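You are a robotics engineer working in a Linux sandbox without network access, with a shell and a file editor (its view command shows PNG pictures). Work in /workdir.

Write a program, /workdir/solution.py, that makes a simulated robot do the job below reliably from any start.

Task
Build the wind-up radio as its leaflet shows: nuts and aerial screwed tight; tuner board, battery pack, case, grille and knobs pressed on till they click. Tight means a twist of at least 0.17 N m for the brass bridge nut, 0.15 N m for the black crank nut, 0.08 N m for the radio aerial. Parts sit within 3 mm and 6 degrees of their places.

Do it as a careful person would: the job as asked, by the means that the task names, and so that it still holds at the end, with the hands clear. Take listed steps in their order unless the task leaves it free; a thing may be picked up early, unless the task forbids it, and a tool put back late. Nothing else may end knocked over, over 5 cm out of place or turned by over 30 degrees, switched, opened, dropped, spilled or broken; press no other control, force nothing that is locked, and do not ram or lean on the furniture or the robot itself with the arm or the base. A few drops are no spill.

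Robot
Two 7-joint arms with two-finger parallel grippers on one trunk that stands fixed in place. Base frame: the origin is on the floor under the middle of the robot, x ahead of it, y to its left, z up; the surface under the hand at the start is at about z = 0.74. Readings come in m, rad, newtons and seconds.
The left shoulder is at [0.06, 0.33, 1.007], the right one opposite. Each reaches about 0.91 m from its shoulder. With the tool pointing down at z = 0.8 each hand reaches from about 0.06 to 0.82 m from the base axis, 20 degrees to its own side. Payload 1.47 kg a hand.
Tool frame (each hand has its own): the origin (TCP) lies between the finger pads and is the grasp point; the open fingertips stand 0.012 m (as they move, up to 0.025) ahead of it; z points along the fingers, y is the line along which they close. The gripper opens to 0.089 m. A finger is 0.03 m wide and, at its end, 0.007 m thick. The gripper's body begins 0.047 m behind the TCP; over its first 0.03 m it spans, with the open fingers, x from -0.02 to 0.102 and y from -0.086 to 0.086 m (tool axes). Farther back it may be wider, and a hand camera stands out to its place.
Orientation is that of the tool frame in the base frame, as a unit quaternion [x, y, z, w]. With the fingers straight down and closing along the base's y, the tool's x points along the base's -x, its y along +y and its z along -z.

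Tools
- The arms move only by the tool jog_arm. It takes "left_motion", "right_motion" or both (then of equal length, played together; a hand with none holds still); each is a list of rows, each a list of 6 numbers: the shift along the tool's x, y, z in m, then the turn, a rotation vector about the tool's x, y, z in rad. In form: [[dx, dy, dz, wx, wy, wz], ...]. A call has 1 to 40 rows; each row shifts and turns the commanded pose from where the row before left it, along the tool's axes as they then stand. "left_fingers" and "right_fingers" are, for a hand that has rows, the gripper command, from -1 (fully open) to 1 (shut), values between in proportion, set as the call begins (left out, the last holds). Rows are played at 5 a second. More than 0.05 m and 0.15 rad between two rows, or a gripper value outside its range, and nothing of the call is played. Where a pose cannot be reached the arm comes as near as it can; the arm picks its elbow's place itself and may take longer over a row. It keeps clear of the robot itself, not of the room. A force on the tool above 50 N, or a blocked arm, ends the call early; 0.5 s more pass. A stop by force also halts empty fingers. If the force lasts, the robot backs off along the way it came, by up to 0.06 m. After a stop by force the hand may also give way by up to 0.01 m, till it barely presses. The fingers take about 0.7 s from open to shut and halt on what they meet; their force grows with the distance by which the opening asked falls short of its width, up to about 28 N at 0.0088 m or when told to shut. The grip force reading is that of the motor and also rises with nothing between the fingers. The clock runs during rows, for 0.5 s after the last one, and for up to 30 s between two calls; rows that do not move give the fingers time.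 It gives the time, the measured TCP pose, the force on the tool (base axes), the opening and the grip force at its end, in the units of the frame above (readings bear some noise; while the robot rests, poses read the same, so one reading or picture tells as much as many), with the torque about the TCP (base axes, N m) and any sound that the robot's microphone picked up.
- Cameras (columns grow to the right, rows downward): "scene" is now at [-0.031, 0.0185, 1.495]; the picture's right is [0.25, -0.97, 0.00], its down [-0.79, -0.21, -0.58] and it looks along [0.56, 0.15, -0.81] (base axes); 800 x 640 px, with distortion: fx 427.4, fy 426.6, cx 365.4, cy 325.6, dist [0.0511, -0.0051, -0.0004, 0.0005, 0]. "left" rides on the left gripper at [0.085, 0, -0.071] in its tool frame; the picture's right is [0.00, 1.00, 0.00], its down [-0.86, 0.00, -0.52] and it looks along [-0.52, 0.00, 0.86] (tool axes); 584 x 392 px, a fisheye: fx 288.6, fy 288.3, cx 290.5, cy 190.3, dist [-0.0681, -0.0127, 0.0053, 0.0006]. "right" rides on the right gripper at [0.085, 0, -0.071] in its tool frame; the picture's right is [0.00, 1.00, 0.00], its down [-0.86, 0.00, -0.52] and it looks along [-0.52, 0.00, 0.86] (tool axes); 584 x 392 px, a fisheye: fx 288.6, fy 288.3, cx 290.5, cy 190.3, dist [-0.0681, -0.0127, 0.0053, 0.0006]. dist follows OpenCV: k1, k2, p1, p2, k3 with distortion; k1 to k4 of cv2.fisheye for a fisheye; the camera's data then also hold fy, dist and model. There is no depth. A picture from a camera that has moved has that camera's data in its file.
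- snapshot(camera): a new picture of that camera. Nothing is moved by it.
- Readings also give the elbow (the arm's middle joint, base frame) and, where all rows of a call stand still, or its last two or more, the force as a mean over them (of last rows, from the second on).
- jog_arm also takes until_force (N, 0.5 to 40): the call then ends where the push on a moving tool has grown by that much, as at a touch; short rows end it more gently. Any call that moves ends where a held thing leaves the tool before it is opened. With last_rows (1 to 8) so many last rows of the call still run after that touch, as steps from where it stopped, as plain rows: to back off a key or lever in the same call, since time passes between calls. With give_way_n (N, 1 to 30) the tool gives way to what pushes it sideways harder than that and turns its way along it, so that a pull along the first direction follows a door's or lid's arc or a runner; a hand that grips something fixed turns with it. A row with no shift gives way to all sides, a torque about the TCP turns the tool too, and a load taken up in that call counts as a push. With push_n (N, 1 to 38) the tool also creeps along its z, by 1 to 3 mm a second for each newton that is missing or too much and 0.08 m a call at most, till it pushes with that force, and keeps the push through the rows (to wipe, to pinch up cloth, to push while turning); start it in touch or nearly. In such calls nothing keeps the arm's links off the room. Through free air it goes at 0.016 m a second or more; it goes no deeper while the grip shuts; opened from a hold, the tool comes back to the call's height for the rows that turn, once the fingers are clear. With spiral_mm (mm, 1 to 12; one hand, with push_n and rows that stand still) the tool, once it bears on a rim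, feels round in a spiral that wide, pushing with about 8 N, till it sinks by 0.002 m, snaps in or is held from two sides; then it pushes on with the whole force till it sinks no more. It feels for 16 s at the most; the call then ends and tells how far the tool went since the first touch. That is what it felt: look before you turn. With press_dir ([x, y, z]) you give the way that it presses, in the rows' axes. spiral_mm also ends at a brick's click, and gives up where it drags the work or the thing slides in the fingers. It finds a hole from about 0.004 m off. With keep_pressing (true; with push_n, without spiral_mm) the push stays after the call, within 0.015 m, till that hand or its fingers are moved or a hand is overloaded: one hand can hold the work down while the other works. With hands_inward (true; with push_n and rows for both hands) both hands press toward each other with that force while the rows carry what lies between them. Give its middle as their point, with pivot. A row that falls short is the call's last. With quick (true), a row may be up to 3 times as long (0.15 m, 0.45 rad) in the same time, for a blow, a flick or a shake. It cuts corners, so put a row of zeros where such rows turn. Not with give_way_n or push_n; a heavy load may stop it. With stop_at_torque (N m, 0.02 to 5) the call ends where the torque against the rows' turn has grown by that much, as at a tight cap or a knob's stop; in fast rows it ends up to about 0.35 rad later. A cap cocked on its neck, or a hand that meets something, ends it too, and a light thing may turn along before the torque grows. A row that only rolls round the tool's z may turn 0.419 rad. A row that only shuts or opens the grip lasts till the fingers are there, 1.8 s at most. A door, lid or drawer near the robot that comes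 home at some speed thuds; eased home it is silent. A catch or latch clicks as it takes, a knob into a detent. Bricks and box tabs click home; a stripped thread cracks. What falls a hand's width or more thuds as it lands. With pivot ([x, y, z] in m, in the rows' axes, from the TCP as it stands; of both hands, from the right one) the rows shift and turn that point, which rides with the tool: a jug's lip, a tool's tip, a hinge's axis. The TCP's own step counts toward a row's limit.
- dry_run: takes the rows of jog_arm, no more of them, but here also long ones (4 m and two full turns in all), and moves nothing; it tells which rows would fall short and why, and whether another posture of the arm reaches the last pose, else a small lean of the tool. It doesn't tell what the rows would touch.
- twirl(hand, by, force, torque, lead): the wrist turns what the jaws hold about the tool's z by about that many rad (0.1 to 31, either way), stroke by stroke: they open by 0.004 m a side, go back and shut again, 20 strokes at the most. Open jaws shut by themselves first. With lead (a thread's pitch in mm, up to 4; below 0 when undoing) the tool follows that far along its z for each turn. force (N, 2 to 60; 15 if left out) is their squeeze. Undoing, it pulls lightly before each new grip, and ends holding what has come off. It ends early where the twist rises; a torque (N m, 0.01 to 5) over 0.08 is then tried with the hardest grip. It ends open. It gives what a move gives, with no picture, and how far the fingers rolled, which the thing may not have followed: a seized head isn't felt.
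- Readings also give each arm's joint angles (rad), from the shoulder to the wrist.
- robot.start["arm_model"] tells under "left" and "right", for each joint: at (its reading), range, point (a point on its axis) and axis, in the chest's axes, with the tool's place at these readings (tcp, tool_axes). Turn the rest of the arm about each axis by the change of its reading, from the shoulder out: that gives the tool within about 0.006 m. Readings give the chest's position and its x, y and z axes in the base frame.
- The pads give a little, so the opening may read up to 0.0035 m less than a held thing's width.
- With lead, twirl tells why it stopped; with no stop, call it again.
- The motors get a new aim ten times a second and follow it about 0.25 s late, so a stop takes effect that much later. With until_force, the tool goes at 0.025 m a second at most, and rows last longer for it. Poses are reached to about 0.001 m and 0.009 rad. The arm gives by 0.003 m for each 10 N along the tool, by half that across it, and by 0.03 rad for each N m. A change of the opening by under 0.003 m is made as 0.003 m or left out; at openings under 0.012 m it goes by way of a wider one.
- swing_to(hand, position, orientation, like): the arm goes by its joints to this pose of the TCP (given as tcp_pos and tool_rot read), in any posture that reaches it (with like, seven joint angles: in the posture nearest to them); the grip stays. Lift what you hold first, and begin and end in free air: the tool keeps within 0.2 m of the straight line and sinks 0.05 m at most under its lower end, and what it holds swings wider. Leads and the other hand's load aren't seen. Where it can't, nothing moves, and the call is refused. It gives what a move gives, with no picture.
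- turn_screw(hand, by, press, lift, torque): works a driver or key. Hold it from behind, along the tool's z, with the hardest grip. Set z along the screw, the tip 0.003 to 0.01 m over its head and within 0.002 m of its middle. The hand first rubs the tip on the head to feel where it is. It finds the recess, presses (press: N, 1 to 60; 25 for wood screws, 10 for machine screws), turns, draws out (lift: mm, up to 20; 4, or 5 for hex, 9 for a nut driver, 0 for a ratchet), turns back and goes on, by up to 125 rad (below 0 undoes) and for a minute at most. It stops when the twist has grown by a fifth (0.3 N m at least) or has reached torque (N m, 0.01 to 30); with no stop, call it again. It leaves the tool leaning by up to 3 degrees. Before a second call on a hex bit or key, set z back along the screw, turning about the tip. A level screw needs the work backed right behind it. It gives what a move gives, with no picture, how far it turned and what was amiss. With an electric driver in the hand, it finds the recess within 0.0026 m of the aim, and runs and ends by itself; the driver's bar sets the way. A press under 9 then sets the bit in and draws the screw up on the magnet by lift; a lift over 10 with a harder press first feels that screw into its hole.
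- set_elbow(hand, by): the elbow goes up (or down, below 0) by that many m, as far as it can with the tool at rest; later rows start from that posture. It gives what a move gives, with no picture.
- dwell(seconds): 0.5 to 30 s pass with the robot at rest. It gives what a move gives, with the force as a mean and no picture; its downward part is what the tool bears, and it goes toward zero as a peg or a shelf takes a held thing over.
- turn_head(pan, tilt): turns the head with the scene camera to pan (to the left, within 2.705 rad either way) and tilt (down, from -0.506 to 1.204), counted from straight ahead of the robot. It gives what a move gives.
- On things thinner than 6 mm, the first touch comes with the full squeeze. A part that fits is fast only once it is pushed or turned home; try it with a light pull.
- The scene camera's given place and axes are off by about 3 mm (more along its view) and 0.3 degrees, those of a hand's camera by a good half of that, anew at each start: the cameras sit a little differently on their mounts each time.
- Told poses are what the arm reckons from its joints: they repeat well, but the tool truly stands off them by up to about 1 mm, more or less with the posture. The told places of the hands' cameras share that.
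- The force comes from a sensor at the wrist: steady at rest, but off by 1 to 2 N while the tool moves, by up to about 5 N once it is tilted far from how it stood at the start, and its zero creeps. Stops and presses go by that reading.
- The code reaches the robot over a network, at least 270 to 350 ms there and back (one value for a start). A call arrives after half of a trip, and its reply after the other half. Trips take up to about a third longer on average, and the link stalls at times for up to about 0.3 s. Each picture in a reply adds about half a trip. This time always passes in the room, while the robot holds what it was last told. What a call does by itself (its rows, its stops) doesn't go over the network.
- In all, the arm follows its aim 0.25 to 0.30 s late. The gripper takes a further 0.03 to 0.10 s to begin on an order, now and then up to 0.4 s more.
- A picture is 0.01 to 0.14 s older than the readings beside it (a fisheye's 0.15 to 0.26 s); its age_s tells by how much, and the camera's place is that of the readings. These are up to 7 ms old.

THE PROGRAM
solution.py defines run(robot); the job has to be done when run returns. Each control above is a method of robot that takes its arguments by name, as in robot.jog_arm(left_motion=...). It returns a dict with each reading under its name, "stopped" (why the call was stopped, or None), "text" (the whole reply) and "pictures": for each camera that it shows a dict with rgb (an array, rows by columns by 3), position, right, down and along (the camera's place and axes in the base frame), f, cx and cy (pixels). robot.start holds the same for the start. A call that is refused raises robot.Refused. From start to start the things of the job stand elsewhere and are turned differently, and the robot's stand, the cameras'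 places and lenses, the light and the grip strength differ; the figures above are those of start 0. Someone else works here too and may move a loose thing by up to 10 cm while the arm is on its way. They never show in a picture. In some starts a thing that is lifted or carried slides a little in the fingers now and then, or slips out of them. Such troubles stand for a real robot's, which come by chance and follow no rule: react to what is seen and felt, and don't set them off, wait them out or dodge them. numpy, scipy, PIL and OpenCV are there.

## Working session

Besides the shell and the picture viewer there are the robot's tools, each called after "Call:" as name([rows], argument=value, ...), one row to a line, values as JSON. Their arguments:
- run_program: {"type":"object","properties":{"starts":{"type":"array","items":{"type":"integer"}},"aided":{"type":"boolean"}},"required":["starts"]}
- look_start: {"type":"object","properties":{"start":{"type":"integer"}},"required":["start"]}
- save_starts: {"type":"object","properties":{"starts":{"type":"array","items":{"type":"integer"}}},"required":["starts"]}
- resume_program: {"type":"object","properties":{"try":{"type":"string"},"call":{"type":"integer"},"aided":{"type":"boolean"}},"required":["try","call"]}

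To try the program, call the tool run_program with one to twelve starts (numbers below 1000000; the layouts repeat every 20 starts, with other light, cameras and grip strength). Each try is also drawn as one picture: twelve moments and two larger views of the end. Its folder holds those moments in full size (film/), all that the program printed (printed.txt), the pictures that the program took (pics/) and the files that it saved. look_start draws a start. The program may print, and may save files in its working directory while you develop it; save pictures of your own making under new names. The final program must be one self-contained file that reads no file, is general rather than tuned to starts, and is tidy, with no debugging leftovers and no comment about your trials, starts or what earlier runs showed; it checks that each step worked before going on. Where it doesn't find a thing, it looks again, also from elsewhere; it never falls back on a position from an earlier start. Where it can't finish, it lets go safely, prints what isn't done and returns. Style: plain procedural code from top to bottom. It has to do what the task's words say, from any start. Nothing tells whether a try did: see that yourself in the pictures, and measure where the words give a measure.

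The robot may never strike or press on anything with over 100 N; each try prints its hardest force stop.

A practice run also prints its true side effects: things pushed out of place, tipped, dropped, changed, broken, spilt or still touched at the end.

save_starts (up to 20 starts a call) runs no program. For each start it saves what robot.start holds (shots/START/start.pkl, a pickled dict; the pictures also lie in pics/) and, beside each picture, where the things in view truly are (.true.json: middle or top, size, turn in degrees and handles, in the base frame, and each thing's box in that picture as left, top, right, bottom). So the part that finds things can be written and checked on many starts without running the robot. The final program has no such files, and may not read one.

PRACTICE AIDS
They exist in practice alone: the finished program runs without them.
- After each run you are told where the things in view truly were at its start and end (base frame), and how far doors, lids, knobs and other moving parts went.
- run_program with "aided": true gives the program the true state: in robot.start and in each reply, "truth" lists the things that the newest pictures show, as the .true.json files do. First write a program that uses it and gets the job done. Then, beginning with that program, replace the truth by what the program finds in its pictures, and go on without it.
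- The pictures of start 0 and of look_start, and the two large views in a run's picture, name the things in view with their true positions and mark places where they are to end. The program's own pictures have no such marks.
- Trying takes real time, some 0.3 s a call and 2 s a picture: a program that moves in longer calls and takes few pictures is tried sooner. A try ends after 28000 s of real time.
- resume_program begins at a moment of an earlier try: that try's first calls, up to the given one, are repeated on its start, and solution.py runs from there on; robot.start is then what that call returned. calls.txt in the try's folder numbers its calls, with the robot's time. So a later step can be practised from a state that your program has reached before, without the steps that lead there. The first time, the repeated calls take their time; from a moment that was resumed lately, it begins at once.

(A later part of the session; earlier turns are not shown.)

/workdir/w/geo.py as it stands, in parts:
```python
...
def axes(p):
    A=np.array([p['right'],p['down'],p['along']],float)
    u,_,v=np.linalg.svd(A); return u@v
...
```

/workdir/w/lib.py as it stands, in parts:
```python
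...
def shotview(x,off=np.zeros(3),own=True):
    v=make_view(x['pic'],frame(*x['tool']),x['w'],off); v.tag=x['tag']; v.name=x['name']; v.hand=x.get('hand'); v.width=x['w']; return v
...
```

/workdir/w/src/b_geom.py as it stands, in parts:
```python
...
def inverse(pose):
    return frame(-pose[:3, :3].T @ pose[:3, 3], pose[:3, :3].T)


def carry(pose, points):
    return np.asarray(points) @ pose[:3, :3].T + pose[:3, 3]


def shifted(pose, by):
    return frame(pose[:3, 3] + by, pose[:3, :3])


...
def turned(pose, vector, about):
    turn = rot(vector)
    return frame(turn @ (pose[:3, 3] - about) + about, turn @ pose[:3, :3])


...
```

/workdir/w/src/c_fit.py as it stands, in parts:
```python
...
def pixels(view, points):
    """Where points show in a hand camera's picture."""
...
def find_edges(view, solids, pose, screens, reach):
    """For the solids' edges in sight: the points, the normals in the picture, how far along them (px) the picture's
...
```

```bash
cd /workdir/w; cat src/a_models.py src/b_geom.py
```

```text
"""Builds the wind-up radio of the leaflet.

Every part is known as a few simple solids. The hand cameras find the parts by colour and fit the solids to their
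edges. A part that lies badly is laid down afresh until it can be taken the way it goes in; it is then set over its
place by sight, put in by feel, and looked at again before the next one is begun.
"""
import itertools
from types import SimpleNamespace

import cv2
import numpy as np
from scipy.spatial.transform import Rotation

MM = 0.001
TABLE = 0.74
UP = np.array([0.0, 0.0, 1.0])

# ---------------------------------------------------------------------------------------------------- the things

STUFFS = ["table", "wood", "paper", "teal", "blue", "red", "orange", "yellow", "lime", "green", "white", "cream",
          "brass", "steel", "grey", "black", "slate", "hole"]


def disc(stuff, radius, z0, z1, x=0, y=0, top_radius=None):
    """An upright cylinder or cone, given in mm."""
    return [0, x * MM, y * MM, z0 * MM, z1 * MM, radius * MM, (top_radius or radius) * MM, STUFFS.index(stuff)]


def block(stuff, length, width, z0, z1, x=0, y=0):
    """A box, given in mm."""
    return [1, x * MM, y * MM, z0 * MM, z1 * MM, length * MM / 2, width * MM / 2, STUFFS.index(stuff)]


def bore(radius, z0, z1, x=0, y=0):
    """A hole, as a plug that just shows on the faces at z0 and z1."""
    return disc("hole", radius, z0 - 0.05, z1 + 0.05, x, y)


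# Each in its own frame: the origin under its middle, z up as it sits in the radio.
SHAPES = {kind: np.array(solids) for kind, solids in {
    "chassis": [block("slate", 242, 154, 0, 8),
                block("slate", 232, 2.5, 8, 14, y=70.75), block("slate", 232, 2.5, 8, 14, y=-70.75),
                block("slate", 2.5, 139, 8, 14, x=114.75), block("slate", 2.5, 139, 8, 14, x=-114.75),
                disc("steel", 2.5, 8, 66, -92, 35), disc("steel", 2.5, 8, 112, -50, 35),
                disc("steel", 2.5, 8, 55, -15.5, 35), disc("steel", 2.5, 8, 55, 14, 35),
                disc("steel", 2.5, 8, 66, 72, 35),
                disc("grey", 17.3, 8, 18, 41, 35), bore(14.3, 9, 18, 41, 35),
                disc("grey", 20.3, 8, 18, -72, -35), bore(16.8, 9, 18, -72, -35),
                disc("grey", 5, 8, 16, -16, -47), disc("grey", 5, 8, 16, 19, -23), disc("grey", 5, 8, 16, 54, -47),
                disc("grey", 2.5, 16, 22, -16, -47), disc("grey", 2.5, 16, 22, 19, -23),
                disc("grey", 2.5, 16, 22, 54, -47),
                block("grey", 22, 36, 8, 22, 96, -35), block("hole", 16, 30, 9, 22.05, 96, -35)],
    "case": [block("teal", 238, 150, 0, 64), block("black", 76, 20, 64, 78, 18, 17),
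             block("paper", 72, 17.5, 77, 78.05, 18, 17),
             disc("teal", 24.5, 64, 72, -72, -35), bore(21.5, 65, 72, -72, -35), bore(9, 63, 64, -50, 35),
             bore(4.5, 63, 64, -4, -31), bore(4.5, 63, 64, 42, -31),
             disc("steel", 7, 64, 74, 100, 55), bore(3, 65, 74, 100, 55)],
    "rack": [block("wood", 270, 170, 0, 14), bore(17, 5, 14, 80, -14),
             disc("wood", 2.2, 14, 26, -105, -15), disc("wood", 2.2, 14, 26, -50, -15),
             disc("wood", 2.2, 14, 26, -105, 50), disc("wood", 2.2, 14, 26, -30, 50), disc("wood", 2.2, 14, 26, 40, 50)],
    "leaflet": [block("paper", 390, 310, 0, 3)],
    "bridge": [block("blue", 190, 26, 0, 6), bore(3.3, 0, 6, -82), bore(8.5, 0, 6, -40), bore(3.3, 0, 6, -5.5),
               bore(3.3, 0, 6, 24), bore(3.3, 0, 6, 82)],
    "tuner": [block("green", 84, 38, 0, 2), bore(3, 0, 2, -35, -12), bore(3, 0, 2, 0, 12), bore(3, 0, 2, 35, -12),
              block("white", 20, 20, 2, 16, -23, 4), disc("steel", 8.5, 2, 14, 23, 4),
              disc("brass", 3, 16, 62, -23, 4), disc("brass", 3, 14, 62, 23, 4), block("black", 15, 7, 2, 5, 0, -8)],
    "battery": [block("lime", 15, 28.5, 0, 50)],
    "red gear": [disc("red", 6.3, 0, 14.5), disc("red", 7.6, 14.5, 24), disc("red", 18.5, 24, 33), bore(2.9, 0, 33)],
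    "knob": [disc("orange", 12.3, 0, 16), bore(3.5, 0, 10)],
    "grille": [disc("white", 28.7, 0, 13), bore(25.5, 0, 10)],
    "drum": [disc("grey", 25.5, 0, 12), disc("brass", 7.5, 12, 80), bore(3, 0, 80)],
    "speaker": [disc("black", 16, 0, 20), disc("steel", 12.5, 20, 42, top_radius=26.5), disc("steel", 27.5, 42, 48),
                disc("black", 24.5, 47, 48.05)],
    "crank": [disc("yellow", 11, 0, 8), bore(3, 0, 8), block("yellow", 47, 13.3, 0, 6, x=32.5),
              disc("black", 7, 6, 30, x=48)],
    "cream gear": [disc("cream", 8.2, 0, 15), disc("cream", 21, 15, 24.5), disc("cream", 6.2, 24.5, 34),
                   bore(2.9, 0, 34)],
    "aerial": [disc("brass", 2.5, 0, 8), disc("black", 6.5, 8, 30), disc("steel", 2.8, 30, 73), disc("steel", 2, 73, 98)],
    "dynamo": [disc("black", 14, 0, 3), disc("steel", 13.5, 3, 22), disc("brass", 6.8, 22, 32)],
    "spacer": [disc("white", 7.5, 0, 35), bore(3.1, 0, 35)],
    "brass nut": [disc("brass", 7, 0, 3.5), disc("brass", 11.8, 3.5, 14), bore(2.7, 0, 14)],
    "black nut": [disc("black", 12, 0, 16), bore(3, 0, 10)],
}.items()}


# ---------------------------------------------------------------------------------------------------- geometry


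def rot(vector):
    return Rotation.from_rotvec(vector).as_matrix()


def rotvec(matrix):
    return Rotation.from_matrix(matrix[:3, :3]).as_rotvec()


def frame(place=(0, 0, 0), axes=np.eye(3)):
    pose = np.eye(4)
    pose[:3, :3], pose[:3, 3] = axes, place
    return pose


def inverse(pose):
    return frame(-pose[:3, :3].T @ pose[:3, 3], pose[:3, :3].T)


def carry(pose, points):
    return np.asarray(points) @ pose[:3, :3].T + pose[:3, 3]


def shifted(pose, by):
    return frame(pose[:3, 3] + by, pose[:3, :3])


def raised(pose, by):
    return shifted(pose, by * UP)


def turned(pose, vector, about):
    turn = rot(vector)
    return frame(turn @ (pose[:3, 3] - about) + about, turn @ pose[:3, :3])


def length(vectors):
    return np.linalg.norm(vectors, axis=-1)


def unit(vectors):
    return vectors / (length(vectors)[..., None] + 1e-12)


def tilt(pose):
    return np.arccos(np.clip(pose[2, 2], -1, 1))


def slab(start, step, low, high):
    first, second = (low - start) / step, (high - start) / step
    return np.minimum(first, second), np.maximum(first, second)


def cast(solids, starts, directions):
    """How far each ray goes until it meets a solid (inf where it doesn't), and that solid's stuff."""
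    boxy, x, y, z0, z1, a, b, stuff = solids.T
    ox, oy, oz = starts[..., 0:1] - x, starts[..., 1:2] - y, starts[..., 2:3]
    dx, dy, dz = (directions[..., i:i + 1] + 1e-9 for i in range(3))
    slope = np.where(boxy, 0, (b - a) / (z1 - z0))
    radius, growth = a + slope * (oz - z0), slope * dz
    square, mixed = dx * dx + dy * dy - growth * growth, ox * dx + oy * dy - radius * growth
    spread = mixed * mixed - square * (ox * ox + oy * oy - radius * radius)
    root = np.sqrt(np.maximum(spread, 0))
    enter, leave = (-mixed - root) / square, (-mixed + root) / square
    enter = np.where(spread < 0, np.inf, np.where((square < 0) & (growth < 0), -np.inf, enter))
    leave = np.where((square < 0) & (growth > 0), np.inf, leave)
    if boxy.any():
        (x_in, x_out), (y_in, y_out) = slab(ox, dx, -a, a), slab(oy, dy, -b, b)
        enter, leave = np.where(boxy, np.maximum(x_in, y_in), enter), np.where(boxy, np.minimum(x_out, y_out), leave)
    z_in, z_out = slab(oz, dz, z0, z1)
    enter, leave = np.maximum(enter, z_in), np.minimum(leave, z_out)
    distance = np.where((enter <= leave) & (leave > 0), enter, np.inf)
    return distance.min(-1), stuff[distance.argmin(-1)].astype(int)


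def cast_at(solids, pose, starts, directions):
    return cast(solids, carry(inverse(pose), starts), directions @ pose[:3, :3])


def edges(solids, step, eye=None):
    """Points along the solids' edges and the edges' directions; with an eye also the outlines of round sides."""
    points, directions = [], []

    def line(start, end):
        count = int(np.clip(length(np.subtract(end, start)) / step, 1, 40))
        points.append(start + (np.arange(count)[:, None] + 0.5) / count * np.subtract(end, start))
        directions.append(np.tile(unit(np.subtract(end, start)), (count, 1)))

    for boxy, x, y, z0, z1, a, b, _ in solids:
        if boxy:
            corners = [(x - a, y - b), (x + a, y - b), (x + a, y + b), (x - a, y + b)]
            for here, there in zip(corners, corners[1:] + corners[:1]):
                line((*here, z0), (*there, z0))
                line((*here, z1), (*there, z1))
                line((*here, z0), (*here, z1))
            continue
        for radius, z in ((a, z0), (b, z1)):
            angle = np.linspace(0, 2 * np.pi, int(np.clip(2 * np.pi * radius / step, 8, 60)), endpoint=False)
            cos, sin, zero = np.cos(angle), np.sin(angle), 0 * angle
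            points.append(np.stack([x + radius * cos, y + radius * sin, z + zero], 1))
            directions.append(np.stack([-sin, cos, zero], 1))
        if eye is not None:
            ratio = (a + (b - a) * (eye[2] - z0) / (z1 - z0)) / np.hypot(eye[0] - x, eye[1] - y)
            for side in (-1, 1) if abs(ratio) < 1 else ():
                angle = np.arctan2(eye[1] - y, eye[0] - x) + side * np.arccos(ratio)
                cos, sin = 1.002 * np.cos(angle), 1.002 * np.sin(angle)
                line((x + a * cos, y + a * sin, z0), (x + b * cos, y + b * sin, z1))
    return np.concatenate(points), np.concatenate(directions)


HULLS = {kind: edges(solids, 4 * MM)[0] for kind, solids in SHAPES.items()}
MIDDLES = {kind: (hull.min(0) + hull.max(0)) / 2 for kind, hull in HULLS.items()}
RADII = {kind: length(hull - MIDDLES[kind]).max() for kind, hull in HULLS.items()}
ROUND = {kind for kind, solids in SHAPES.items() if not solids[:, :3].any()}


def middle(kind, pose):
    return carry(pose, MIDDLES[kind])


def bottom(kind, pose):
    return carry(pose, HULLS[kind])[:, 2].min()


def resting(kind, axes, place, floor):
    """The pose with these axes, the middle over the place and the lowest point on the floor."""
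    pose = frame(-axes @ MIDDLES[kind] + [place[0], place[1], 0], axes)
    return raised(pose, floor - bottom(kind, pose))


def tip_reach(width):
    """How far the fingertips stand ahead of the tool's origin at this opening."""
    return 0.025 - 0.013 * ((width - 0.012) / 0.077) ** 2


def fingers(width):
    """The two fingers as solids in the tool's frame."""
    half, tip = width / MM / 2, tip_reach(width) / MM
    return np.array([solid for side in (-1, 1) for solid in (
        block("black", 30, 6.5, tip - 38, tip, y=side * (half + 3.25)),
        block("black", 30, 5.5, tip - 38, tip - 8, y=side * (half + 9.25)))])


def knuckles(width):
    """What lies behind the fingers, generously, as solids in the tool's frame."""
    half, tip = width / MM / 2, tip_reach(width) / MM
    return np.array([block("white", 50, 110, -80, -44)] + [solid for side in (-1, 1) for solid in (
        block("black", 31, 22, -70, tip - 38, y=side * (half + 11)),
        block("black", 24, 42, -70, tip - 50, y=side * (half + 35)))])
```

```bash
cd /workdir/w; cat src/c_fit.py lib.py t1.py dev0.py
```

```text
# ---------------------------------------------------------------------------------------------------- seeing


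def pixels(view, points):
    """Where points show in a hand camera's picture."""
    local = (points - view.eye) @ view.axes.T
    aside = np.hypot(local[..., 0], local[..., 1]) + 1e-12
    angle = np.arctan2(aside, local[..., 2])
    bent = angle * np.polyval([*view.dist[::-1], 1], angle * angle)
    return local[..., :2] * (bent / aside)[..., None] * view.focus + view.centre


def sight_lines(view, places):
    """The directions in which these places of the picture lie."""
    flat = (places - view.centre) / view.focus
    bent = angle = np.minimum(length(flat) + 1e-12, 1.1)
    for _ in range(8):
        angle = bent / np.polyval([*view.dist[::-1], 1], angle * angle)
    return np.concatenate([unit(flat) * np.sin(angle)[..., None], np.cos(angle)[..., None]], -1) @ view.axes


def in_picture(view, places):
    high, wide = view.rgb.shape[:2]
    return ((places[..., 1] > 4) & (places[..., 1] < high - 5) & (length(places - view.centre) < wide / 2 - 12))


def sample(image, places):
    places = places.astype(np.float32).reshape(len(places), -1, 2)
    return cv2.remap(image, places[..., 0], places[..., 1], cv2.INTER_LINEAR, borderMode=cv2.BORDER_REPLICATE)


def unhidden(view, points, screens, slack=0.3 * MM):
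    """Which points no screen (solids and their pose) hides from the camera."""
    distance = length(points - view.eye)
    lines = (points - view.eye) / distance[:, None]
    seen = np.ones(len(points), bool)
    for solids, pose in screens:
        seen &= cast_at(solids, pose, view.eye, lines)[0] > distance - slack
    return seen


def find_edges(view, solids, pose, screens, reach):
    """For the solids' edges in sight: the points, the normals in the picture, how far along them (px) the picture's
    own edges lie, and how clear those are (0 to 1)."""
    step = 3 * length(pose[:3, 3] - view.eye) / view.focus[0]
    points, directions = edges(solids, step, carry(inverse(pose), view.eye))
    points, directions = carry(pose, points), directions @ pose[:3, :3].T
    keep = in_picture(view, pixels(view, points))
    keep[keep] = unhidden(view, points[keep], [(solids, pose), *screens])
    points, directions = points[keep], directions[keep]
    if len(points) == 0:
        return points, points[:, :2], points[:, 0], points[:, 0]
    places = pixels(view, points)
    along = unit(pixels(view, points + 1e-4 * directions) - places)
    normals = along[:, ::-1] * [1, -1]
    offsets = np.arange(-reach - 1.5, reach + 1.6, 0.5)
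    profile = sum(sample(view.rgb, (places + aside * along)[:, None] + offsets[:, None] * normals[:, None])
                  for aside in (-1, 0, 1)) / 3
    change = length(profile[:, 4:] - profile[:, :-4])
    peak = (change[:, 1:-1] >= change[:, :-2]) & (change[:, 1:-1] > change[:, 2:])
    merit = peak * np.sqrt(change[:, 1:-1]) * np.exp(-(offsets[3:-3] / reach) ** 2)
    best, rows = merit.argmax(1) + 1, np.arange(len(points))
    before, top, after = (change[rows, best + i] for i in (-1, 0, 1))
    gap = offsets[best + 2] + np.clip(0.25 * (after - before) / (2 * top - before - after + 1e-9), -0.25, 0.25)
    return points, normals, gap, (merit.max(1) > 0) * top ** 2 / (top ** 2 + 0.06 ** 2)


def fit(solids, pose, views, spread, screens=(), axes=np.eye(3), reaches=(6, 4, 3, 2, 2)):
    """Moves the solids till their edges lie on those of the pictures.

    spread tells how far the pose may be off, along and about the given axes. Gives the pose and the share of the
    edges that were found where they should be."""
    pivot = edges(solids, 0.01)[0].mean(0)
    guess, share = pose, 0.0
    for reach in reaches:
        centre, rows, gaps, clarity = carry(pose, pivot), [], [], []
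        for view in views:
            points, normals, gap, clear = find_edges(view, solids, pose, [*view.screens, *screens], reach)
            places = pixels(view, points)
            slopes = np.stack([((pixels(view, points + 1e-5 * axis) - places) * normals).sum(1) for axis in np.eye(3)], 1)
            rows.append(np.hstack([slopes @ axes, np.cross(points - centre, slopes) @ axes]) / 1e-5 * spread)
            gaps.append(gap)
            clarity.append(clear)
        rows, gaps, clarity = np.concatenate(rows), np.concatenate(gaps), np.concatenate(clarity)
        if len(gaps) < 12:
            return pose, 0.0
        drift = np.concatenate([(centre - carry(guess, pivot)) @ axes, rotvec(pose @ inverse(guess)) @ axes]) / spread
        step = np.zeros(6)
        for _ in range(5):
            weight = min(1.0, 40 / len(gaps)) * clarity / (1 + ((gaps - rows @ step) / (reach / 4)) ** 2)
            step = np.linalg.solve(rows.T * weight @ rows + np.eye(6), rows.T * weight @ gaps - drift)
        share = np.mean(clarity * (np.abs(gaps - rows @ step) < 0.8))
        step *= spread
        pose = shifted(turned(pose, axes @ step[3:], centre), axes @ step[:3])
    return pose, share


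def make_view(picture, tool, width, offset):
    """A hand camera's picture with all that is needed to measure in it; offset corrects the camera's place."""
    left, _, right = np.linalg.svd(np.array([picture["right"], picture["down"], picture["along"]]))
    return SimpleNamespace(rgb=picture["rgb"].astype(np.float32) / 255, axes=left @ right, tool=tool,
                           eye=picture["position"] + tool[:3, :3] @ offset, dist=np.array(picture["dist"]),
                           focus=np.array([picture["f"], picture["fy"]]),
                           centre=np.array([picture["cx"], picture["cy"]]),
                           screens=[(np.vstack([fingers(width), knuckles(width)]), tool)])

import glob,sys,os,pickle,json,time
for _f in sorted(glob.glob('/workdir/w/src/*.py')): exec(compile(open(_f).read(),_f,'exec'))
from PIL import Image
from geo import sheet
np.set_printoptions(precision=2,suppress=True,linewidth=170)
def shotview(x,off=np.zeros(3),own=True):
    v=make_view(x['pic'],frame(*x['tool']),x['w'],off); v.tag=x['tag']; v.name=x['name']; v.hand=x.get('hand'); v.width=x['w']; return v
def truth(s):
    return json.load(open(f'/workdir/shots/{s%20}/pics/000_scene.true.json'))['things']
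KIND={'radio chassis':'chassis','spring drum':'drum','cream gear':'cream gear','red gear':'red gear','small dynamo':'dynamo','white spacer':'spacer','blue gear bridge':'bridge','small loudspeaker':'speaker','yellow crank':'crank','brass bridge nut':'brass nut','tuner board':'tuner','green battery pack':'battery','teal radio case':'case','speaker grille':'grille'}
def truepose(t):
    k=KIND[t['name']]; R=rot([0,0,np.radians(t['yaw'])]); return k,frame(np.array(t['centre'])-R@MIDDLES[k],R)
def overlay(v,items,z=3,pad=12,gamma=.7,crop=True,size=None):
    im=(255*np.clip(v.rgb,0,1)**gamma).astype(np.uint8); P=[]
    for solids,pose in items:
        pts,_=edges(solids,.0015,carry(inverse(pose),v.eye)); pts=carry(pose,pts)
        pts=pts[unhidden(v,pts,[(solids,pose)])]; P.append(pixels(v,pts))
    P=np.concatenate(P) if P else np.zeros((0,2)); x0=y0=0
    if crop and len(P):
        c=(P.min(0)+P.max(0))/2; h=(P.max(0)-P.min(0))/2+pad
        if size: h=h.max()*np.ones(2); z=size/2/h[0]
        x0,y0=c-h; W,H=(2*h*z).astype(int)
    else: W,H=int(im.shape[1]*z),int(im.shape[0]*z)
    im=cv2.warpAffine(im,np.array([[z,0,-x0*z],[0,z,-y0*z]],float),(int(W),int(H)),flags=cv2.INTER_CUBIC)
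    for p in P: cv2.circle(im,(int((p[0]-x0)*z*16),int((p[1]-y0)*z*16)),12,(255,0,255),-1,cv2.LINE_AA,4)
    return im
from lib import *
ims=[]
sh=pickle.load(open('../runs/005_start8/shots.pkl','rb'))
v=shotview(sh[1]); ims.append(overlay(v,[(fingers(v.width),v.tool)],z=2.2,gamma=.45))
sh=pickle.load(open('../runs/004_start9/shots.pkl','rb'))
v=shotview(sh[3]); ims.append(overlay(v,[(fingers(v.width),v.tool),(knuckles(v.width),v.tool)],z=1.5,gamma=.45,crop=False)[200:])
sh=pickle.load(open('../runs/004_start26/shots.pkl','rb'))
V=[shotview(x) for x in sh if x['tag']=='around']
T=truth(26)
for n,i in (('radio chassis',(4,5)),('teal radio case',(13,18))):
    k,P=truepose([t for t in T if t['name']==n][0]); vs=[v for v in V if v.name==n]
    t=time.time(); Q,q=fit(SHAPES[k],P,vs,np.array([.005]*3+[.03]*3)); print(k,(Q-P)[:3,3]*1e3,np.degrees(rotvec(Q@inverse(P))),q,time.time()-t)
    for j in i: ims.append(overlay(V[j],[(SHAPES[k],Q)],z=2.4,gamma=.6)[:620,:900])
sheet(ims,2,'a.png')
import numpy as np, time, json, pickle
from scipy.spatial.transform import Rotation
def rot(v): return Rotation.from_rotvec(v).as_matrix()
def down(yaw=0.,pitch=0.): return rot([0,0,yaw])@rot([0,-pitch,0])@np.diag([-1.,1,-1])
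SH={'left':np.array([.06,.33,1.007]),'right':np.array([.06,-.33,1.007])}
LO=np.array([-3.054,-2.02,-3.054,-.05,-3.054,-1.658,-3.054]);HI=np.array([3.054,2.05,3.054,3.159,3.054,3.106,3.054])
def ik(h,p,R):
    q7=np.linspace(-2.95,2.95,119); c,s=np.cos(q7)[:,None],np.sin(q7)[:,None]
    x6=-R[:,0]*c+R[:,1]*s; y6=-R[:,0]*s-R[:,1]*c; z6=R[:,2]
    w=p+.076*x6-.2469*z6-SH[h]; d=np.linalg.norm(w,axis=1); u=w/d[:,None]
    L1,L2=np.hypot(.0525,.293),np.hypot(.0775,.3425); a1,a2=np.arctan2(.0525,.293),np.arctan2(.0775,.3425)
    bend=np.arccos(np.clip((d*d-L1*L1-L2*L2)/(2*L1*L2),-1,1)); q4=bend+a1+a2
    lean=np.arctan2(L2*np.sin(bend),L1+L2*np.cos(bend))+a1
    g=q4-lean
    k=(u*y6).sum(1); e1=y6-k[:,None]*u; n1=np.linalg.norm(e1,axis=1); e1/=n1[:,None]; e2=np.cross(u,e1)
    cp=-np.cos(g)*k/(np.sin(g)*n1); e2*=-np.sign(e2[:,2:3]+1e-12)
    v=np.clip(cp,-1,1)[:,None]*e1+np.sqrt(1-np.clip(cp,-1,1)**2)[:,None]*e2
    n=np.cross(u,v); z3=np.cos(lean)[:,None]*u-np.sin(lean)[:,None]*v; z5=np.cos(g)[:,None]*u+np.sin(g)[:,None]*v
    x3=np.cross(n,z3); x4=np.cross(n,z5)
    q1=np.arctan2(z3[:,1],z3[:,0]); q2=np.arccos(np.clip(z3[:,2],-1,1)); q3=np.arctan2(n[:,2],-x3[:,2])
    flip=np.abs(q3)>np.pi/2; wrap=lambda a:(a+np.pi)%(2*np.pi)-np.pi
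    q1=np.where(flip,wrap(q1+np.pi),q1);q2=np.where(flip,-q2,q2);q3=np.where(flip,wrap(q3+np.pi),q3)
    q5=np.arctan2(-(y6*x4).sum(1),(y6*n).sum(1)); q6=np.arctan2(-(x6*z5).sum(1),z5@z6)
    q=np.stack([q1,q2,q3,q4,q5,q6,q7],1)
    ok=(np.abs(cp)<1)&(d<L1+L2-.008)&(q>LO+.08).all(1)&(q<HI-.08).all(1)
    cost=np.where(ok,n[:,2]**2*4+.3*q5**2+np.maximum(np.abs(q7)-2.6,0)**2*4+(np.maximum(d-.6,0)/.04)**2,np.inf)
    i=np.argmin(cost)
    return (q[i]*([-1,1,-1,1,-1,1,-1] if h=='left' else 1),cost[i])
S={}
def init(robot): S.clear();S.update(robot.start);S['robot']=robot
def call(name,**k):
    t=time.time(); r=getattr(S['robot'],name)(**k); S.update({a:b for a,b in r.items() if a!='pictures'}); S['dt']=time.time()-t; return r
def pose(h): return np.array(S[h+'_tcp_pos']),Rotation.from_quat(S[h+'_tool_rot']).as_matrix()
def swing(h,p,R):
    q,c=ik(h,np.array(p),R)
    k={'like':q.tolist()} if c<np.inf else {}
    return call('swing_to',hand=h,position=list(map(float,p)),orientation=Rotation.from_matrix(R).as_quat().tolist(),**k)
def rows(p0,R0,p,R,step=.04,turn=.13):
    w=Rotation.from_matrix(R0.T@R).as_rotvec(); d=np.array(p)-p0
    n=int(max(np.linalg.norm(d)/step,np.linalg.norm(w)/turn))+1
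    return [list((R0@rot(w*i/n)).T@d/n)+list(w/n) for i in range(n)]
def jog(h,p,R,step=.04,still=0,**k):
    return call('jog_arm',**{h+'_motion':rows(*pose(h),p,R,step)+[[0]*6]*still},**k)
def snap(c): return S['robot'].snapshot(camera=c)
def show(h,tag=''):
    print(tag,'t',S['t'],'real %.2f'%S['dt'],S[h+'_tcp_pos'],S[h+'_tool_rot'],'F',S[h+'_force'],'w',S[h+'_grip_width'],S[h+'_grasp_force'],'stop',S['stopped'],flush=True)
def extra(r):
    return [l for l in r['text'].split('\n') if not l.startswith(('left_','right_','t:','chest','head pan'))]
```

View /workdir/start0/pics/000_scene.png

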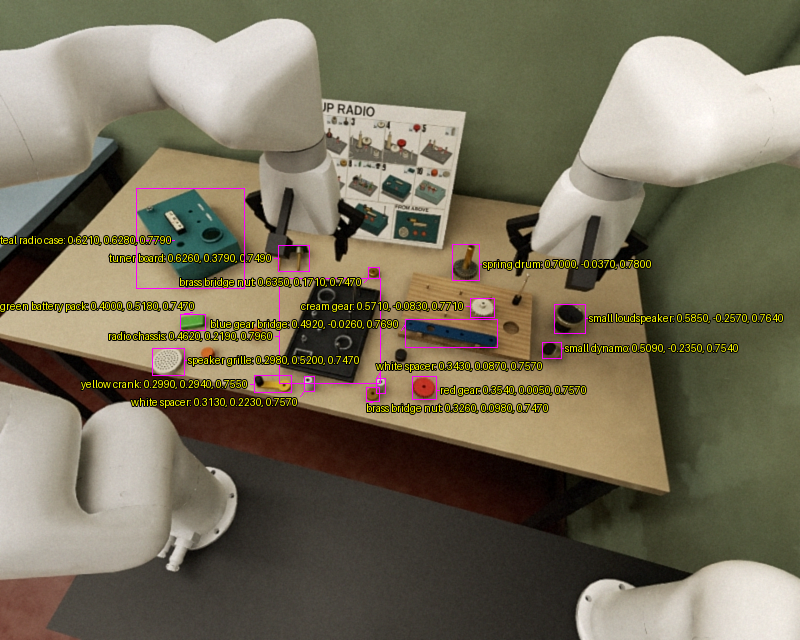

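View /workdir/w/leaf.png

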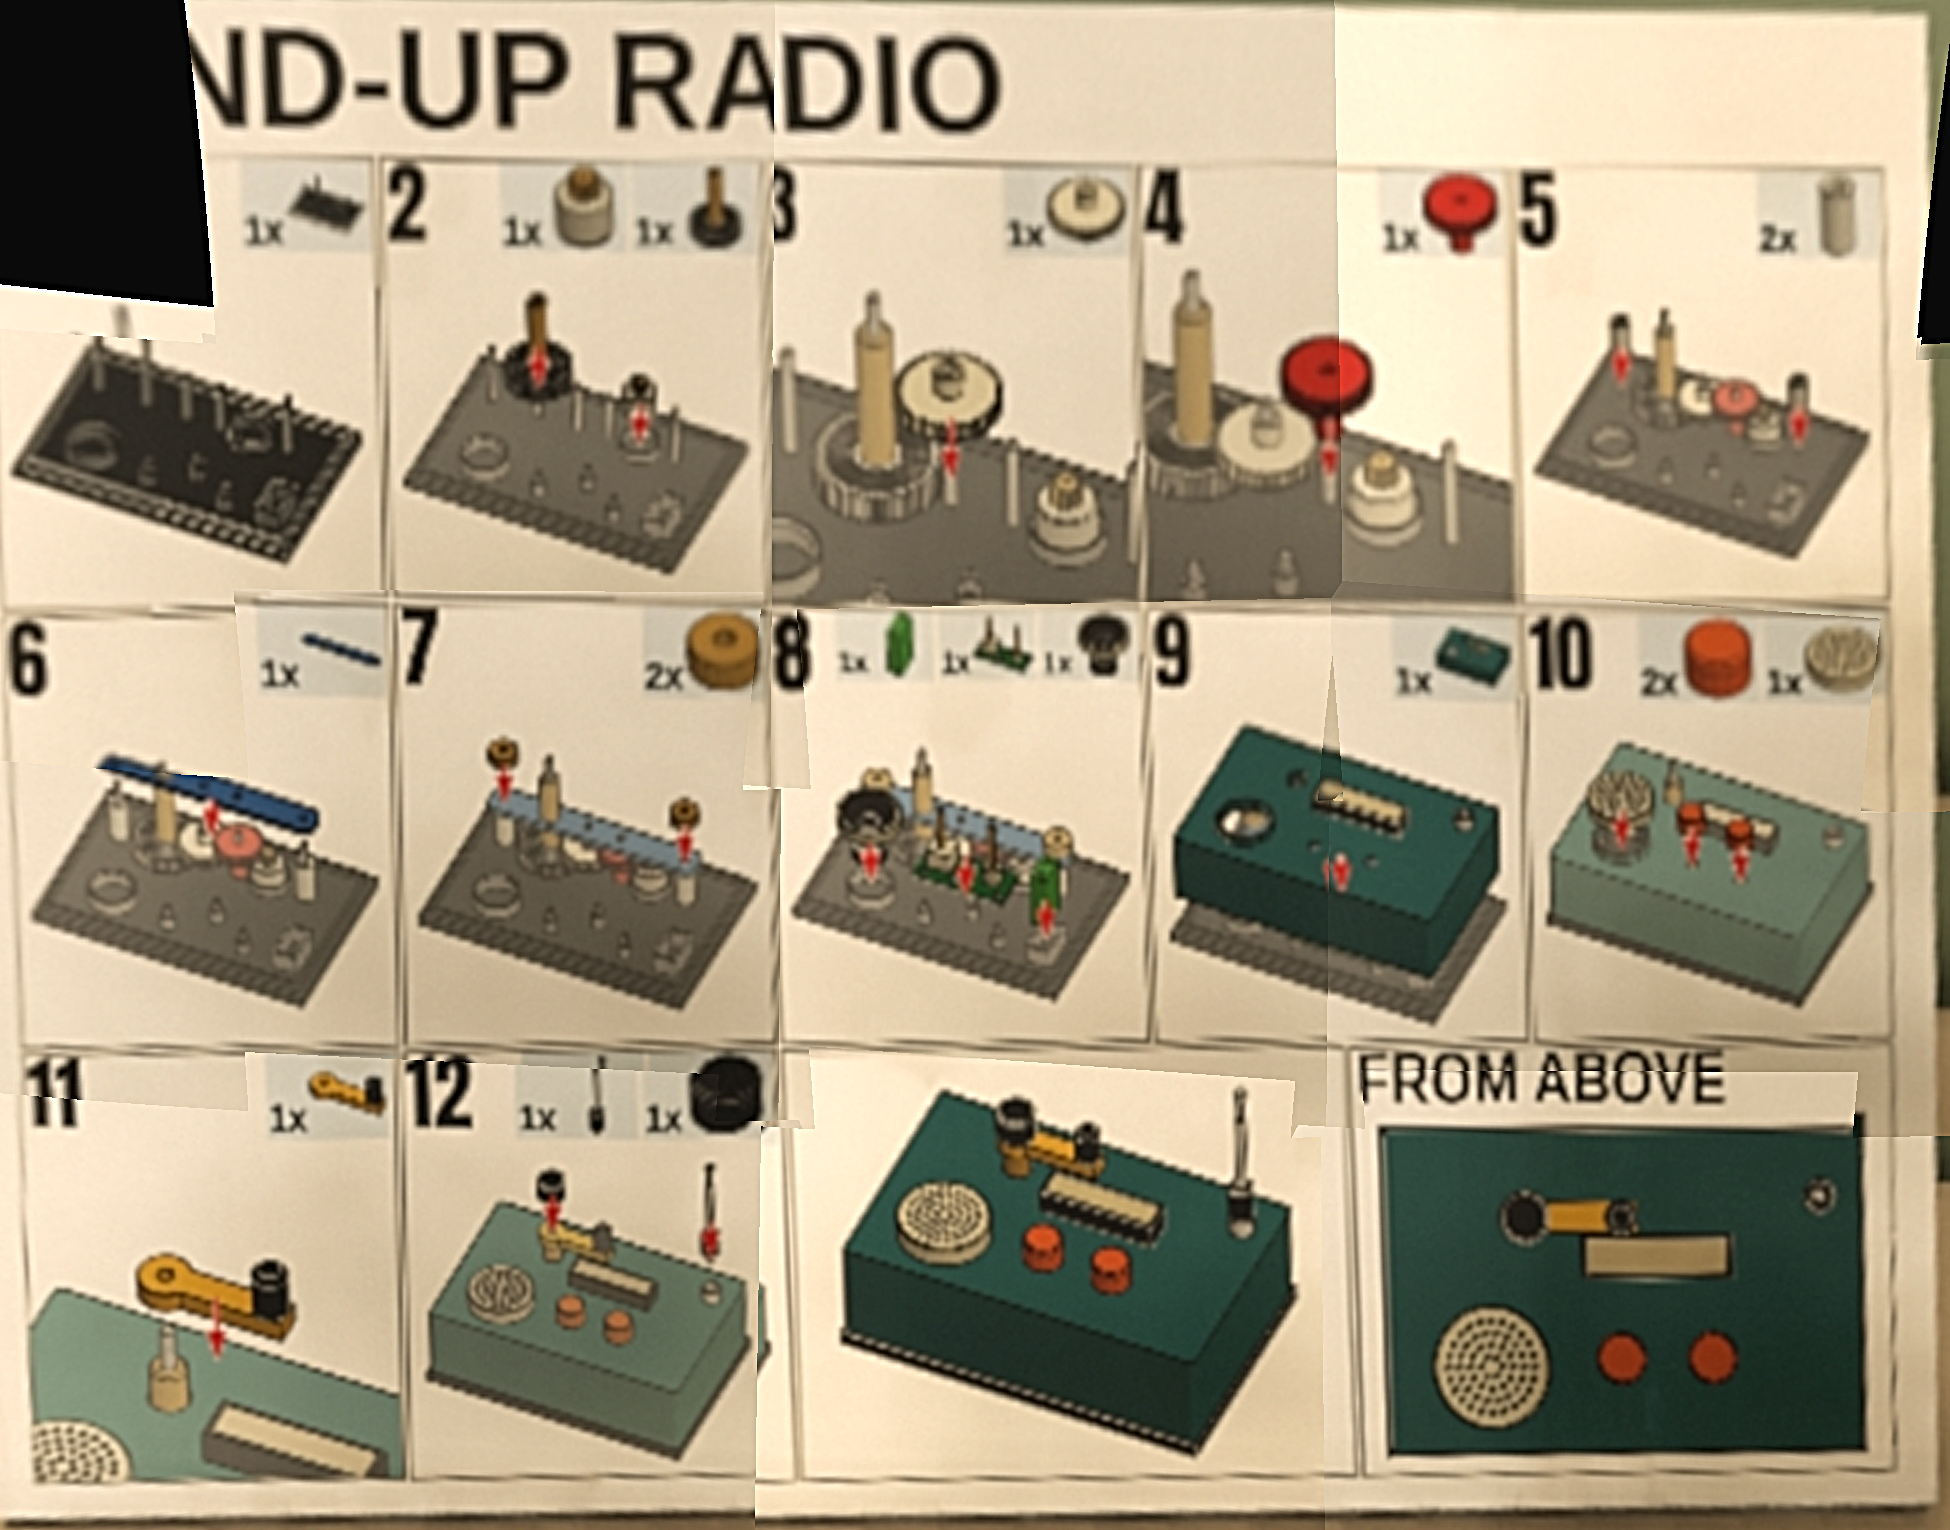

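```bash
cd /workdir/w; cat geo.py kin.py; cat ../shots/0/pics/000_scene.true.json | head -60
```

```text
import numpy as np, cv2, json, pickle
from PIL import Image
def loadpic(path):
    p=json.load(open(path+'.json'))
    for k in ('position','right','down','along','dist'): p[k]=np.array(p[k],float)
    p['rgb']=np.array(Image.open(path+'.png').convert('RGB'))
    return p
def axes(p):
    A=np.array([p['right'],p['down'],p['along']],float)
    u,_,v=np.linalg.svd(A); return u@v
def project(p,X):
    X=np.asarray(X,float); c=(X-p['position'])@axes(p).T
    k=p['dist']
    if p['model']=='fisheye':
        r=np.hypot(c[...,0],c[...,1])+1e-12; t=np.arctan2(r,c[...,2]); t2=t*t
        d=t*(1+t2*(k[0]+t2*(k[1]+t2*(k[2]+t2*k[3]))))
        x,y=c[...,0]/r*d,c[...,1]/r*d
    else:
        a,b=c[...,0]/c[...,2],c[...,1]/c[...,2]; r2=a*a+b*b; g=1+r2*(k[0]+r2*(k[1]+r2*k[4]))
        x=a*g+2*k[2]*a*b+k[3]*(r2+2*a*a); y=b*g+k[2]*(r2+2*b*b)+2*k[3]*a*b
    return np.stack([p['f']*x+p['cx'],p['fy']*y+p['cy']],-1)
def rays(p,uv):
    uv=np.asarray(uv,float); sh=uv.shape[:-1]; K=np.array([[p['f'],0,p['cx']],[0,p['fy'],p['cy']],[0,0,1]])
    if p['model']=='fisheye':
        x=(uv[...,0]-p['cx'])/p['f']; y=(uv[...,1]-p['cy'])/p['fy']; d=np.hypot(x,y)+1e-12; t=d.copy(); k=p['dist']
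        for _ in range(12):
            t2=t*t; t=d/(1+t2*(k[0]+t2*(k[1]+t2*(k[2]+t2*k[3]))))
        c=np.stack([x/d*np.sin(t),y/d*np.sin(t),np.cos(t)],-1)
    else:
        n=cv2.undistortPoints(uv.reshape(-1,1,2),K,p['dist']).reshape(*sh,2)
        c=np.concatenate([n,np.ones(sh+(1,))],-1); c/=np.linalg.norm(c,axis=-1,keepdims=True)
    return c@axes(p)
def onplane(p,uv,z):
    d=rays(p,uv); return p['position']+d*((z-p['position'][2])/d[...,2])[...,None]
def ortho(p,c,half,res,z,yaw=0):
    n=int(2*half/res); g=(np.arange(n)-n/2+.5)*res
    a,b=np.meshgrid(-g,-g,indexing='ij'); cs,sn=np.cos(yaw),np.sin(yaw)
    X=np.stack([c[0]+cs*a-sn*b,c[1]+sn*a+cs*b,np.full_like(a,z)],-1)
    uv=project(p,X).astype(np.float32)
    return cv2.remap(p['rgb'],uv[...,0],uv[...,1],cv2.INTER_CUBIC)
def tri(pics,uvs):
    A=np.zeros((3,3));b=np.zeros(3)
    for p,uv in zip(pics,uvs):
        d=rays(p,np.array(uv,float)); M=np.eye(3)-np.outer(d,d); A+=M; b+=M@p['position']
    return np.linalg.solve(A,b)
def sheet(ims,cols,path,scale=1):
    ims=[Image.fromarray(i) if isinstance(i,np.ndarray) else i for i in ims]
    ims=[i.resize((int(i.width*scale),int(i.height*scale)),Image.LANCZOS) for i in ims]
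    w=max(i.width for i in ims);h=max(i.height for i in ims)
    W=Image.new('RGB',(w*cols,h*((len(ims)+cols-1)//cols)))
    for k,i in enumerate(ims): W.paste(i,((k%cols)*w,(k//cols)*h))
    W.save(path)
def planeview(p,o,ex,ey,rx,ry,res,grid=.01,gamma=1.,lab=1):
    """picture resampled on the plane o+a*ex+b*ey (a to the right, b upward), with a grid in mm"""
    a,b=np.meshgrid(np.arange(rx[0],rx[1],res),np.arange(ry[1],ry[0],-res))
    X=np.array(o)+a[...,None]*np.array(ex)+b[...,None]*np.array(ey)
    u=project(p,X).astype(np.float32); im=cv2.remap(p['rgb'],u[...,0],u[...,1],cv2.INTER_CUBIC)
    im=(255*(im/255.)**gamma).astype(np.uint8); ov=im.copy()
    if grid:
        for k in range(int(np.ceil(rx[0]/grid)),int(rx[1]/grid)+1):
            x=int(round((k*grid-rx[0])/res)); cv2.line(ov,(x,0),(x,im.shape[0]),(0,255,255),1)
            if k%lab==0: cv2.putText(im,'%d'%round(k*grid*1000),(x+2,12),0,.4,(255,255,0),1); cv2.putText(ov,'%d'%round(k*grid*1000),(x+2,12),0,.4,(255,255,0),1)
        for k in range(int(np.ceil(ry[0]/grid)),int(ry[1]/grid)+1):
            y=int(round((ry[1]-k*grid)/res)); cv2.line(ov,(0,y),(im.shape[1],y),(0,255,255),1)
            if k%lab==0: cv2.putText(im,'%d'%round(k*grid*1000),(2,y-2),0,.4,(255,255,0),1); cv2.putText(ov,'%d'%round(k*grid*1000),(2,y-2),0,.4,(255,255,0),1)
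    return cv2.addWeighted(im,.72,ov,.28,0)
import numpy as np
from scipy.spatial.transform import Rotation as Rot
def rot(v): return Rot.from_rotvec(v).as_matrix()
def down(yaw=0,pitch=0):
    return rot([0,0,yaw])@rot([0,-pitch,0])@np.diag([-1.,1,-1])
def fk(m,q):
    R=np.eye(3);t=np.array([0,0,1.0069]);P=[];A=[]
    for p,a,d in zip(np.array(m['point']),np.array(m['axis']),np.array(q)-m['at']):
        a=a/np.linalg.norm(a)
        P.append(R@p+t);A.append(R@a)
        r=rot(a*d); t=t+R@(p-r@p); R=R@r
    return R@m['tcp']+t,R@np.array(m['tool_axes']).T,np.array(P),np.array(A)
if __name__=='__main__':
    import pickle
    np.set_printoptions(precision=4,suppress=True)
    for s in (0,5):
      d=pickle.load(open(f'../shots/{s}/start.pkl','rb'))
      for h in ('left','right'):
        m=d['arm_model'][h]; print(h,m['at']); 
        for x in fk(m,np.zeros(7)): print(x)
    d=pickle.load(open(f'../shots/0/start.pkl','rb'))
    print(fk(d['arm_model']['left'],[-0.304, 0.559, 0.251, 1.908, -0.634, 0.101, -2.656])[0],[0.7287, 0.3384, 0.8508])
    for s in range(20):
        d=pickle.load(open(f'../shots/{s}/start.pkl','rb')); print(d['left_joint angles'],d['right_joint angles'],d['chest position'],d['head pan, tilt'])
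{"time_s": 0.0, "things": [{"name": "radio chassis", "centre": [0.462, 0.219, 0.796], "size": [0.242, 0.154, 0.112], "yaw": -180.0, "tilt": 0, "foot_top_z": [0.74, 0.852], "box": [279, 278, 380, 383]}, {"name": "spring drum", "centre": [0.7, -0.037, 0.78], "size": [0.052, 0.052, 0.08], "yaw": 18.0, "tilt": 0, "foot_top_z": [0.74, 0.82], "box": [452, 244, 479, 280]}, {"name": "cream gear", "centre": [0.571, -0.083, 0.771], "size": [0.043, 0.043, 0.034], "yaw": -51.0, "tilt": 0, "foot_top_z": [0.754, 0.788], "box": [470, 298, 494, 317]}, {"name": "red gear", "centre": [0.354, 0.005, 0.757], "size": [0.038, 0.038, 0.033], "yaw": -114.0, "tilt": 0, "foot_top_z": [0.74, 0.773], "box": [412, 376, 436, 399]}, {"name": "small dynamo", "centre": [0.509, -0.235, 0.754], "size": [0.028, 0.028, 0.032], "yaw": -30.0, "tilt": 128, "foot_top_z": [0.729, 0.779], "box": [542, 342, 561, 358]}, {"name": "white spacer", "centre": [0.343, 0.087, 0.757], "size": [0.015, 0.015, 0.035], "yaw": -56.0, "tilt": 0, "foot_top_z": [0.74, 0.775], "box": [376, 378, 385, 393]}, {"name": "white spacer", "centre": [0.313, 0.223, 0.757], "size": [0.015, 0.015, 0.035], "yaw": 104.0, "tilt": 0, "foot_top_z": [0.74, 0.775], "box": [304, 376, 314, 391]}, {"name": "blue gear bridge", "centre": [0.492, -0.026, 0.769], "size": [0.19, 0.026, 0.006], "yaw": -90.0, "tilt": 0, "foot_top_z": [0.766, 0.772], "box": [405, 319, 497, 347]}, {"name": "small loudspeaker", "centre": [0.585, -0.257, 0.764], "size": [0.055, 0.055, 0.048], "yaw": 93.0, "tilt": 0, "foot_top_z": [0.74, 0.788], "box": [554, 304, 585, 333]}, {"name": "yellow crank", "centre": [0.299, 0.294, 0.755], "size": [0.067, 0.022, 0.03], "yaw": 99.0, "tilt": 0, "foot_top_z": [0.74, 0.77], "box": [254, 375, 291, 392]}, {"name": "brass bridge nut", "centre": [0.326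, 0.098, 0.747], "size": [0.023, 0.023, 0.014], "yaw": -147.0, "tilt": 0, "foot_top_z": [0.74, 0.754], "box": [366, 387, 379, 401]}, {"name": "brass bridge nut", "centre": [0.635, 0.171, 0.747], "size": [0.023, 0.023, 0.014], "yaw": -55.0, "tilt": 0, "foot_top_z": [0.74, 0.754], "box": [368, 267, 379, 278]}, {"name": "tuner board", "centre": [0.626, 0.379, 0.749], "size": [0.084, 0.038, 0.062], "yaw": -77.0, "tilt": 109, "foot_top_z": [0.721, 0.777], "box": [278, 245, 309, 271]}, {"name": "green battery pack", "centre": [0.4, 0.518, 0.747], "size": [0.015, 0.029, 0.05], "yaw": -66.0, "tilt": 90, "foot_top_z": [0.74, 0.755], "box": [180, 314, 205, 330]}, {"name": "teal radio case", "centre": [0.621, 0.628, 0.779], "size": [0.238, 0.15, 0.078], "yaw": 51.0, "tilt": 0, "foot_top_z": [0.74, 0.818], "box": [136, 188, 244, 288]}, {"name": "speaker grille", "centre": [0.298, 0.52, 0.747], "size": [0.058, 0.058, 0.013], "yaw": -63.0, "tilt": 0, "foot_top_z": [0.74, 0.753], "box": [152, 348, 184, 375]}]}
```

```bash
cd /workdir/w; cat > ba.py <<'EOF'
from lib import *
# bundle adjustment of shape numbers, thing poses and camera offsets
def ties(S):
    keys={}; idx=np.full((len(S),6),-1)
    for i,s in enumerate(S):
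        for j in range(6):
            v=round(s[1+j]*1e3*4)/4
            cls=['x','y','z','z','a' if s[0] else 'r','b' if s[0] else 'r'][j]
            if cls in 'xyz' and v==0: continue
            k=(cls,v)
            idx[i,j]=keys.setdefault(k,len(keys))
    return list(keys),idx
def owner(S,P):
    # index of the solid on whose edge each point lies, and normalised coordinates
    best=np.full(len(P),9.); who=np.zeros(len(P),int); N=np.zeros((len(P),3))
    for i,(boxy,x,y,z0,z1,a,b,_) in enumerate(S):
        w=(P[:,2]-z0)/(z1-z0)
        if boxy:
            u,v=(P[:,0]-x)/a,(P[:,1]-y)/b
            e=np.sort(np.stack([(abs(u)-1)*a,(abs(v)-1)*b,(abs(2*w-1)-1)*(z1-z0)/2],1),1); d=abs(e[:,2])+abs(e[:,1])
        else:
            r=a+(b-a)*w; u,v=(P[:,0]-x)/r,(P[:,1]-y)/r
            d=abs(np.hypot(u,v)-1)*abs(r)+np.maximum(abs(2*w-1)-1,0)*(z1-z0)
        m=d<best; best[m]=d[m]; who[m]=i; N[m]=np.stack([u,v,w],1)[m]
    return who,N
def adjust(inst,shapes=None,reaches=(6,5,4,3,3,2,2,2),sig=.002,fixcam=False,quiet=False):
    """inst: list of dict(kind,pose,views,spread); views have .group"""
    shapes=shapes or SHAPES
    kinds=sorted({i['kind'] for i in inst}); S={k:shapes[k].copy() for k in kinds}; T={k:ties(S[k]) for k in kinds}
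    views=list({id(v):v for i in inst for v in i['views']}.values()); groups=sorted({v.group for v in views})
    off={};n=0
    for k in kinds: off[k]=n;n+=len(T[k][0])
    ns=n
    for j in range(len(inst)): off[j]=n;n+=6
    for g in groups: off[g]=n;n+=6
    for v in views: off['v',id(v)]=n;n+=3
    prior=np.concatenate([np.full(ns,sig)]+[i['spread'] for i in inst]+[np.array([.002]*3+[.003]*3)*(1e-3 if fixcam else 1)]*len(groups)+[np.full(3,.00025)]*len(views))
    total=np.zeros(n)
    for reach in reaches:
        A=[];G=[];C=[]
        for j,i in enumerate(inst):
            k=i['kind']
            for v in i['views']:
                pts,nor,gap,cl=find_edges(v,S[k],i['pose'],v.screens+i.get('screens',[]),reach)
                if len(pts)<3: continue
                pl=pixels(v,pts); sl=np.stack([((pixels(v,pts+1e-5*a)-pl)*nor).sum(1) for a in np.eye(3)],1)/1e-5
                J=np.zeros((len(pts),n),np.float32); J[:,off[j]:off[j]+6]=np.hstack([sl,np.cross(pts-i['pose'][:3,3],sl)])
                Rt=v.tool[:3,:3]
                if not i.get('still'):
                    J[:,off['v',id(v)]:off['v',id(v)]+3]=-sl
                J[:,off[v.group]:off[v.group]+6]=-np.hstack([sl@Rt,np.cross(pts-v.eye,sl)@Rt])
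                who,N=owner(S[k],carry(inverse(i['pose']),pts)); l=sl@i['pose'][:3,:3]; bx=S[k][who,0]>0
                u,vv,w=N.T; rad=l[:,0]*u+l[:,1]*vv
                D=np.stack([l[:,0],l[:,1],l[:,2]*(1-w),l[:,2]*w,np.where(bx,l[:,0]*u,rad*(1-w)),np.where(bx,l[:,1]*vv,rad*w)],1)
                for c in range(6):
                    ix=T[k][1][who,c]; m=ix>=0; np.add.at(J,(np.nonzero(m)[0],off[k]+ix[m]),D[m,c])
                A.append(J*prior.astype(np.float32));G.append(gap);C.append(cl)
        A=np.concatenate(A);G=np.concatenate(G);C=np.concatenate(C); st=np.zeros(n)
        for _ in range(4):
            w=.3*C/(1+((G-A@st.astype(np.float32))/(reach/4))**2); H=(A.T*w.astype(np.float32))@A+np.eye(n); st=np.linalg.solve(H,A.T@(w*G).astype(np.float32)-total)
        total+=st; d=st*prior
        for k in kinds:
            ix=T[k][1]; S[k][:,1:7]+=np.where(ix>=0,d[off[k]+ix],0)
        for j,i in enumerate(inst):
            e=d[off[j]:off[j]+6]; i['pose']=shifted(turned(i['pose'],e[3:],i['pose'][:3,3]),e[:3])
        for v in views:
            e=d[off[v.group]:off[v.group]+6]; Rt=v.tool[:3,:3]; v.eye=v.eye+Rt@e[:3]+d[off['v',id(v)]:][:3]; v.axes=v.axes@rot(Rt@e[3:]).T
    sd=np.sqrt(np.diag(np.linalg.inv(H)))*prior*1e3; d=total*prior*1e3
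    if not quiet:
        for k in kinds: print(k,'  '.join('%s%g>%.1f%s'%(c,v,v+d[off[k]+i],'?' if sd[off[k]+i]>.5 else '') for i,(c,v) in sorted(enumerate(T[k][0]),key=lambda t:t[1])))
        for g in groups: print(g,d[off[g]:off[g]+3],np.degrees(d[off[g]+3:off[g]+6]/1e3),end='; ')
        print('inliers',np.mean(abs(G)<.7))
    return S,{g:d[off[g]:off[g]+6]/1e3 for g in groups}
FLAT=np.array([.005,.005,1e-5,1e-4,1e-4,.03])
def load(run,s):
    sh=pickle.load(open(f'../runs/{run}_start{s}/shots.pkl','rb')); V=[]
    for x in sh:
        v=shotview(x); v.group='%s%s'%(s,x.get('hand','?')[0]); V.append(v)
    return V
if __name__=='__main__':
    for r,s in (('004',26),('004',6),('004',9),('004',29),('005',0)):
        sh=pickle.load(open(f'../runs/{r}_start{s}/shots.pkl','rb'))
        print(s,sh[0].keys()); 
        from itertools import groupby
        print([(k,''.join(x['tag'][0]+x.get('hand','?')[0].upper() for x in g)) for k,g in groupby(sh,key=lambda x:x['name'])])
EOF
python ba.py
```

```text
26 dict_keys(['name', 'tag', 'pic', 'tool', 'w'])Traceback (most recent call last):
  File "/workdir/w/ba.py", line 85, in <module>
    print([(k,''.join(x['tag'][0]+x.get('hand','?')[0].upper() for x in g)) for k,g in groupby(sh,key=lambda x:x['name'])])
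              ~~~~~~~^^^^^^^^^^^^^^^^^^^^^^^^^^^^^^^^^^^^^^^^^^^^^^^^^^^^^
  File "/workdir/w/ba.py", line 85, in <genexpr>
    print([(k,''.join(x['tag'][0]+x.get('hand','?')[0].upper() for x in g)) for k,g in groupby(sh,key=lambda x:x['name'])])
                      ~~~~~~~~^^^
IndexError: string index out of range
```

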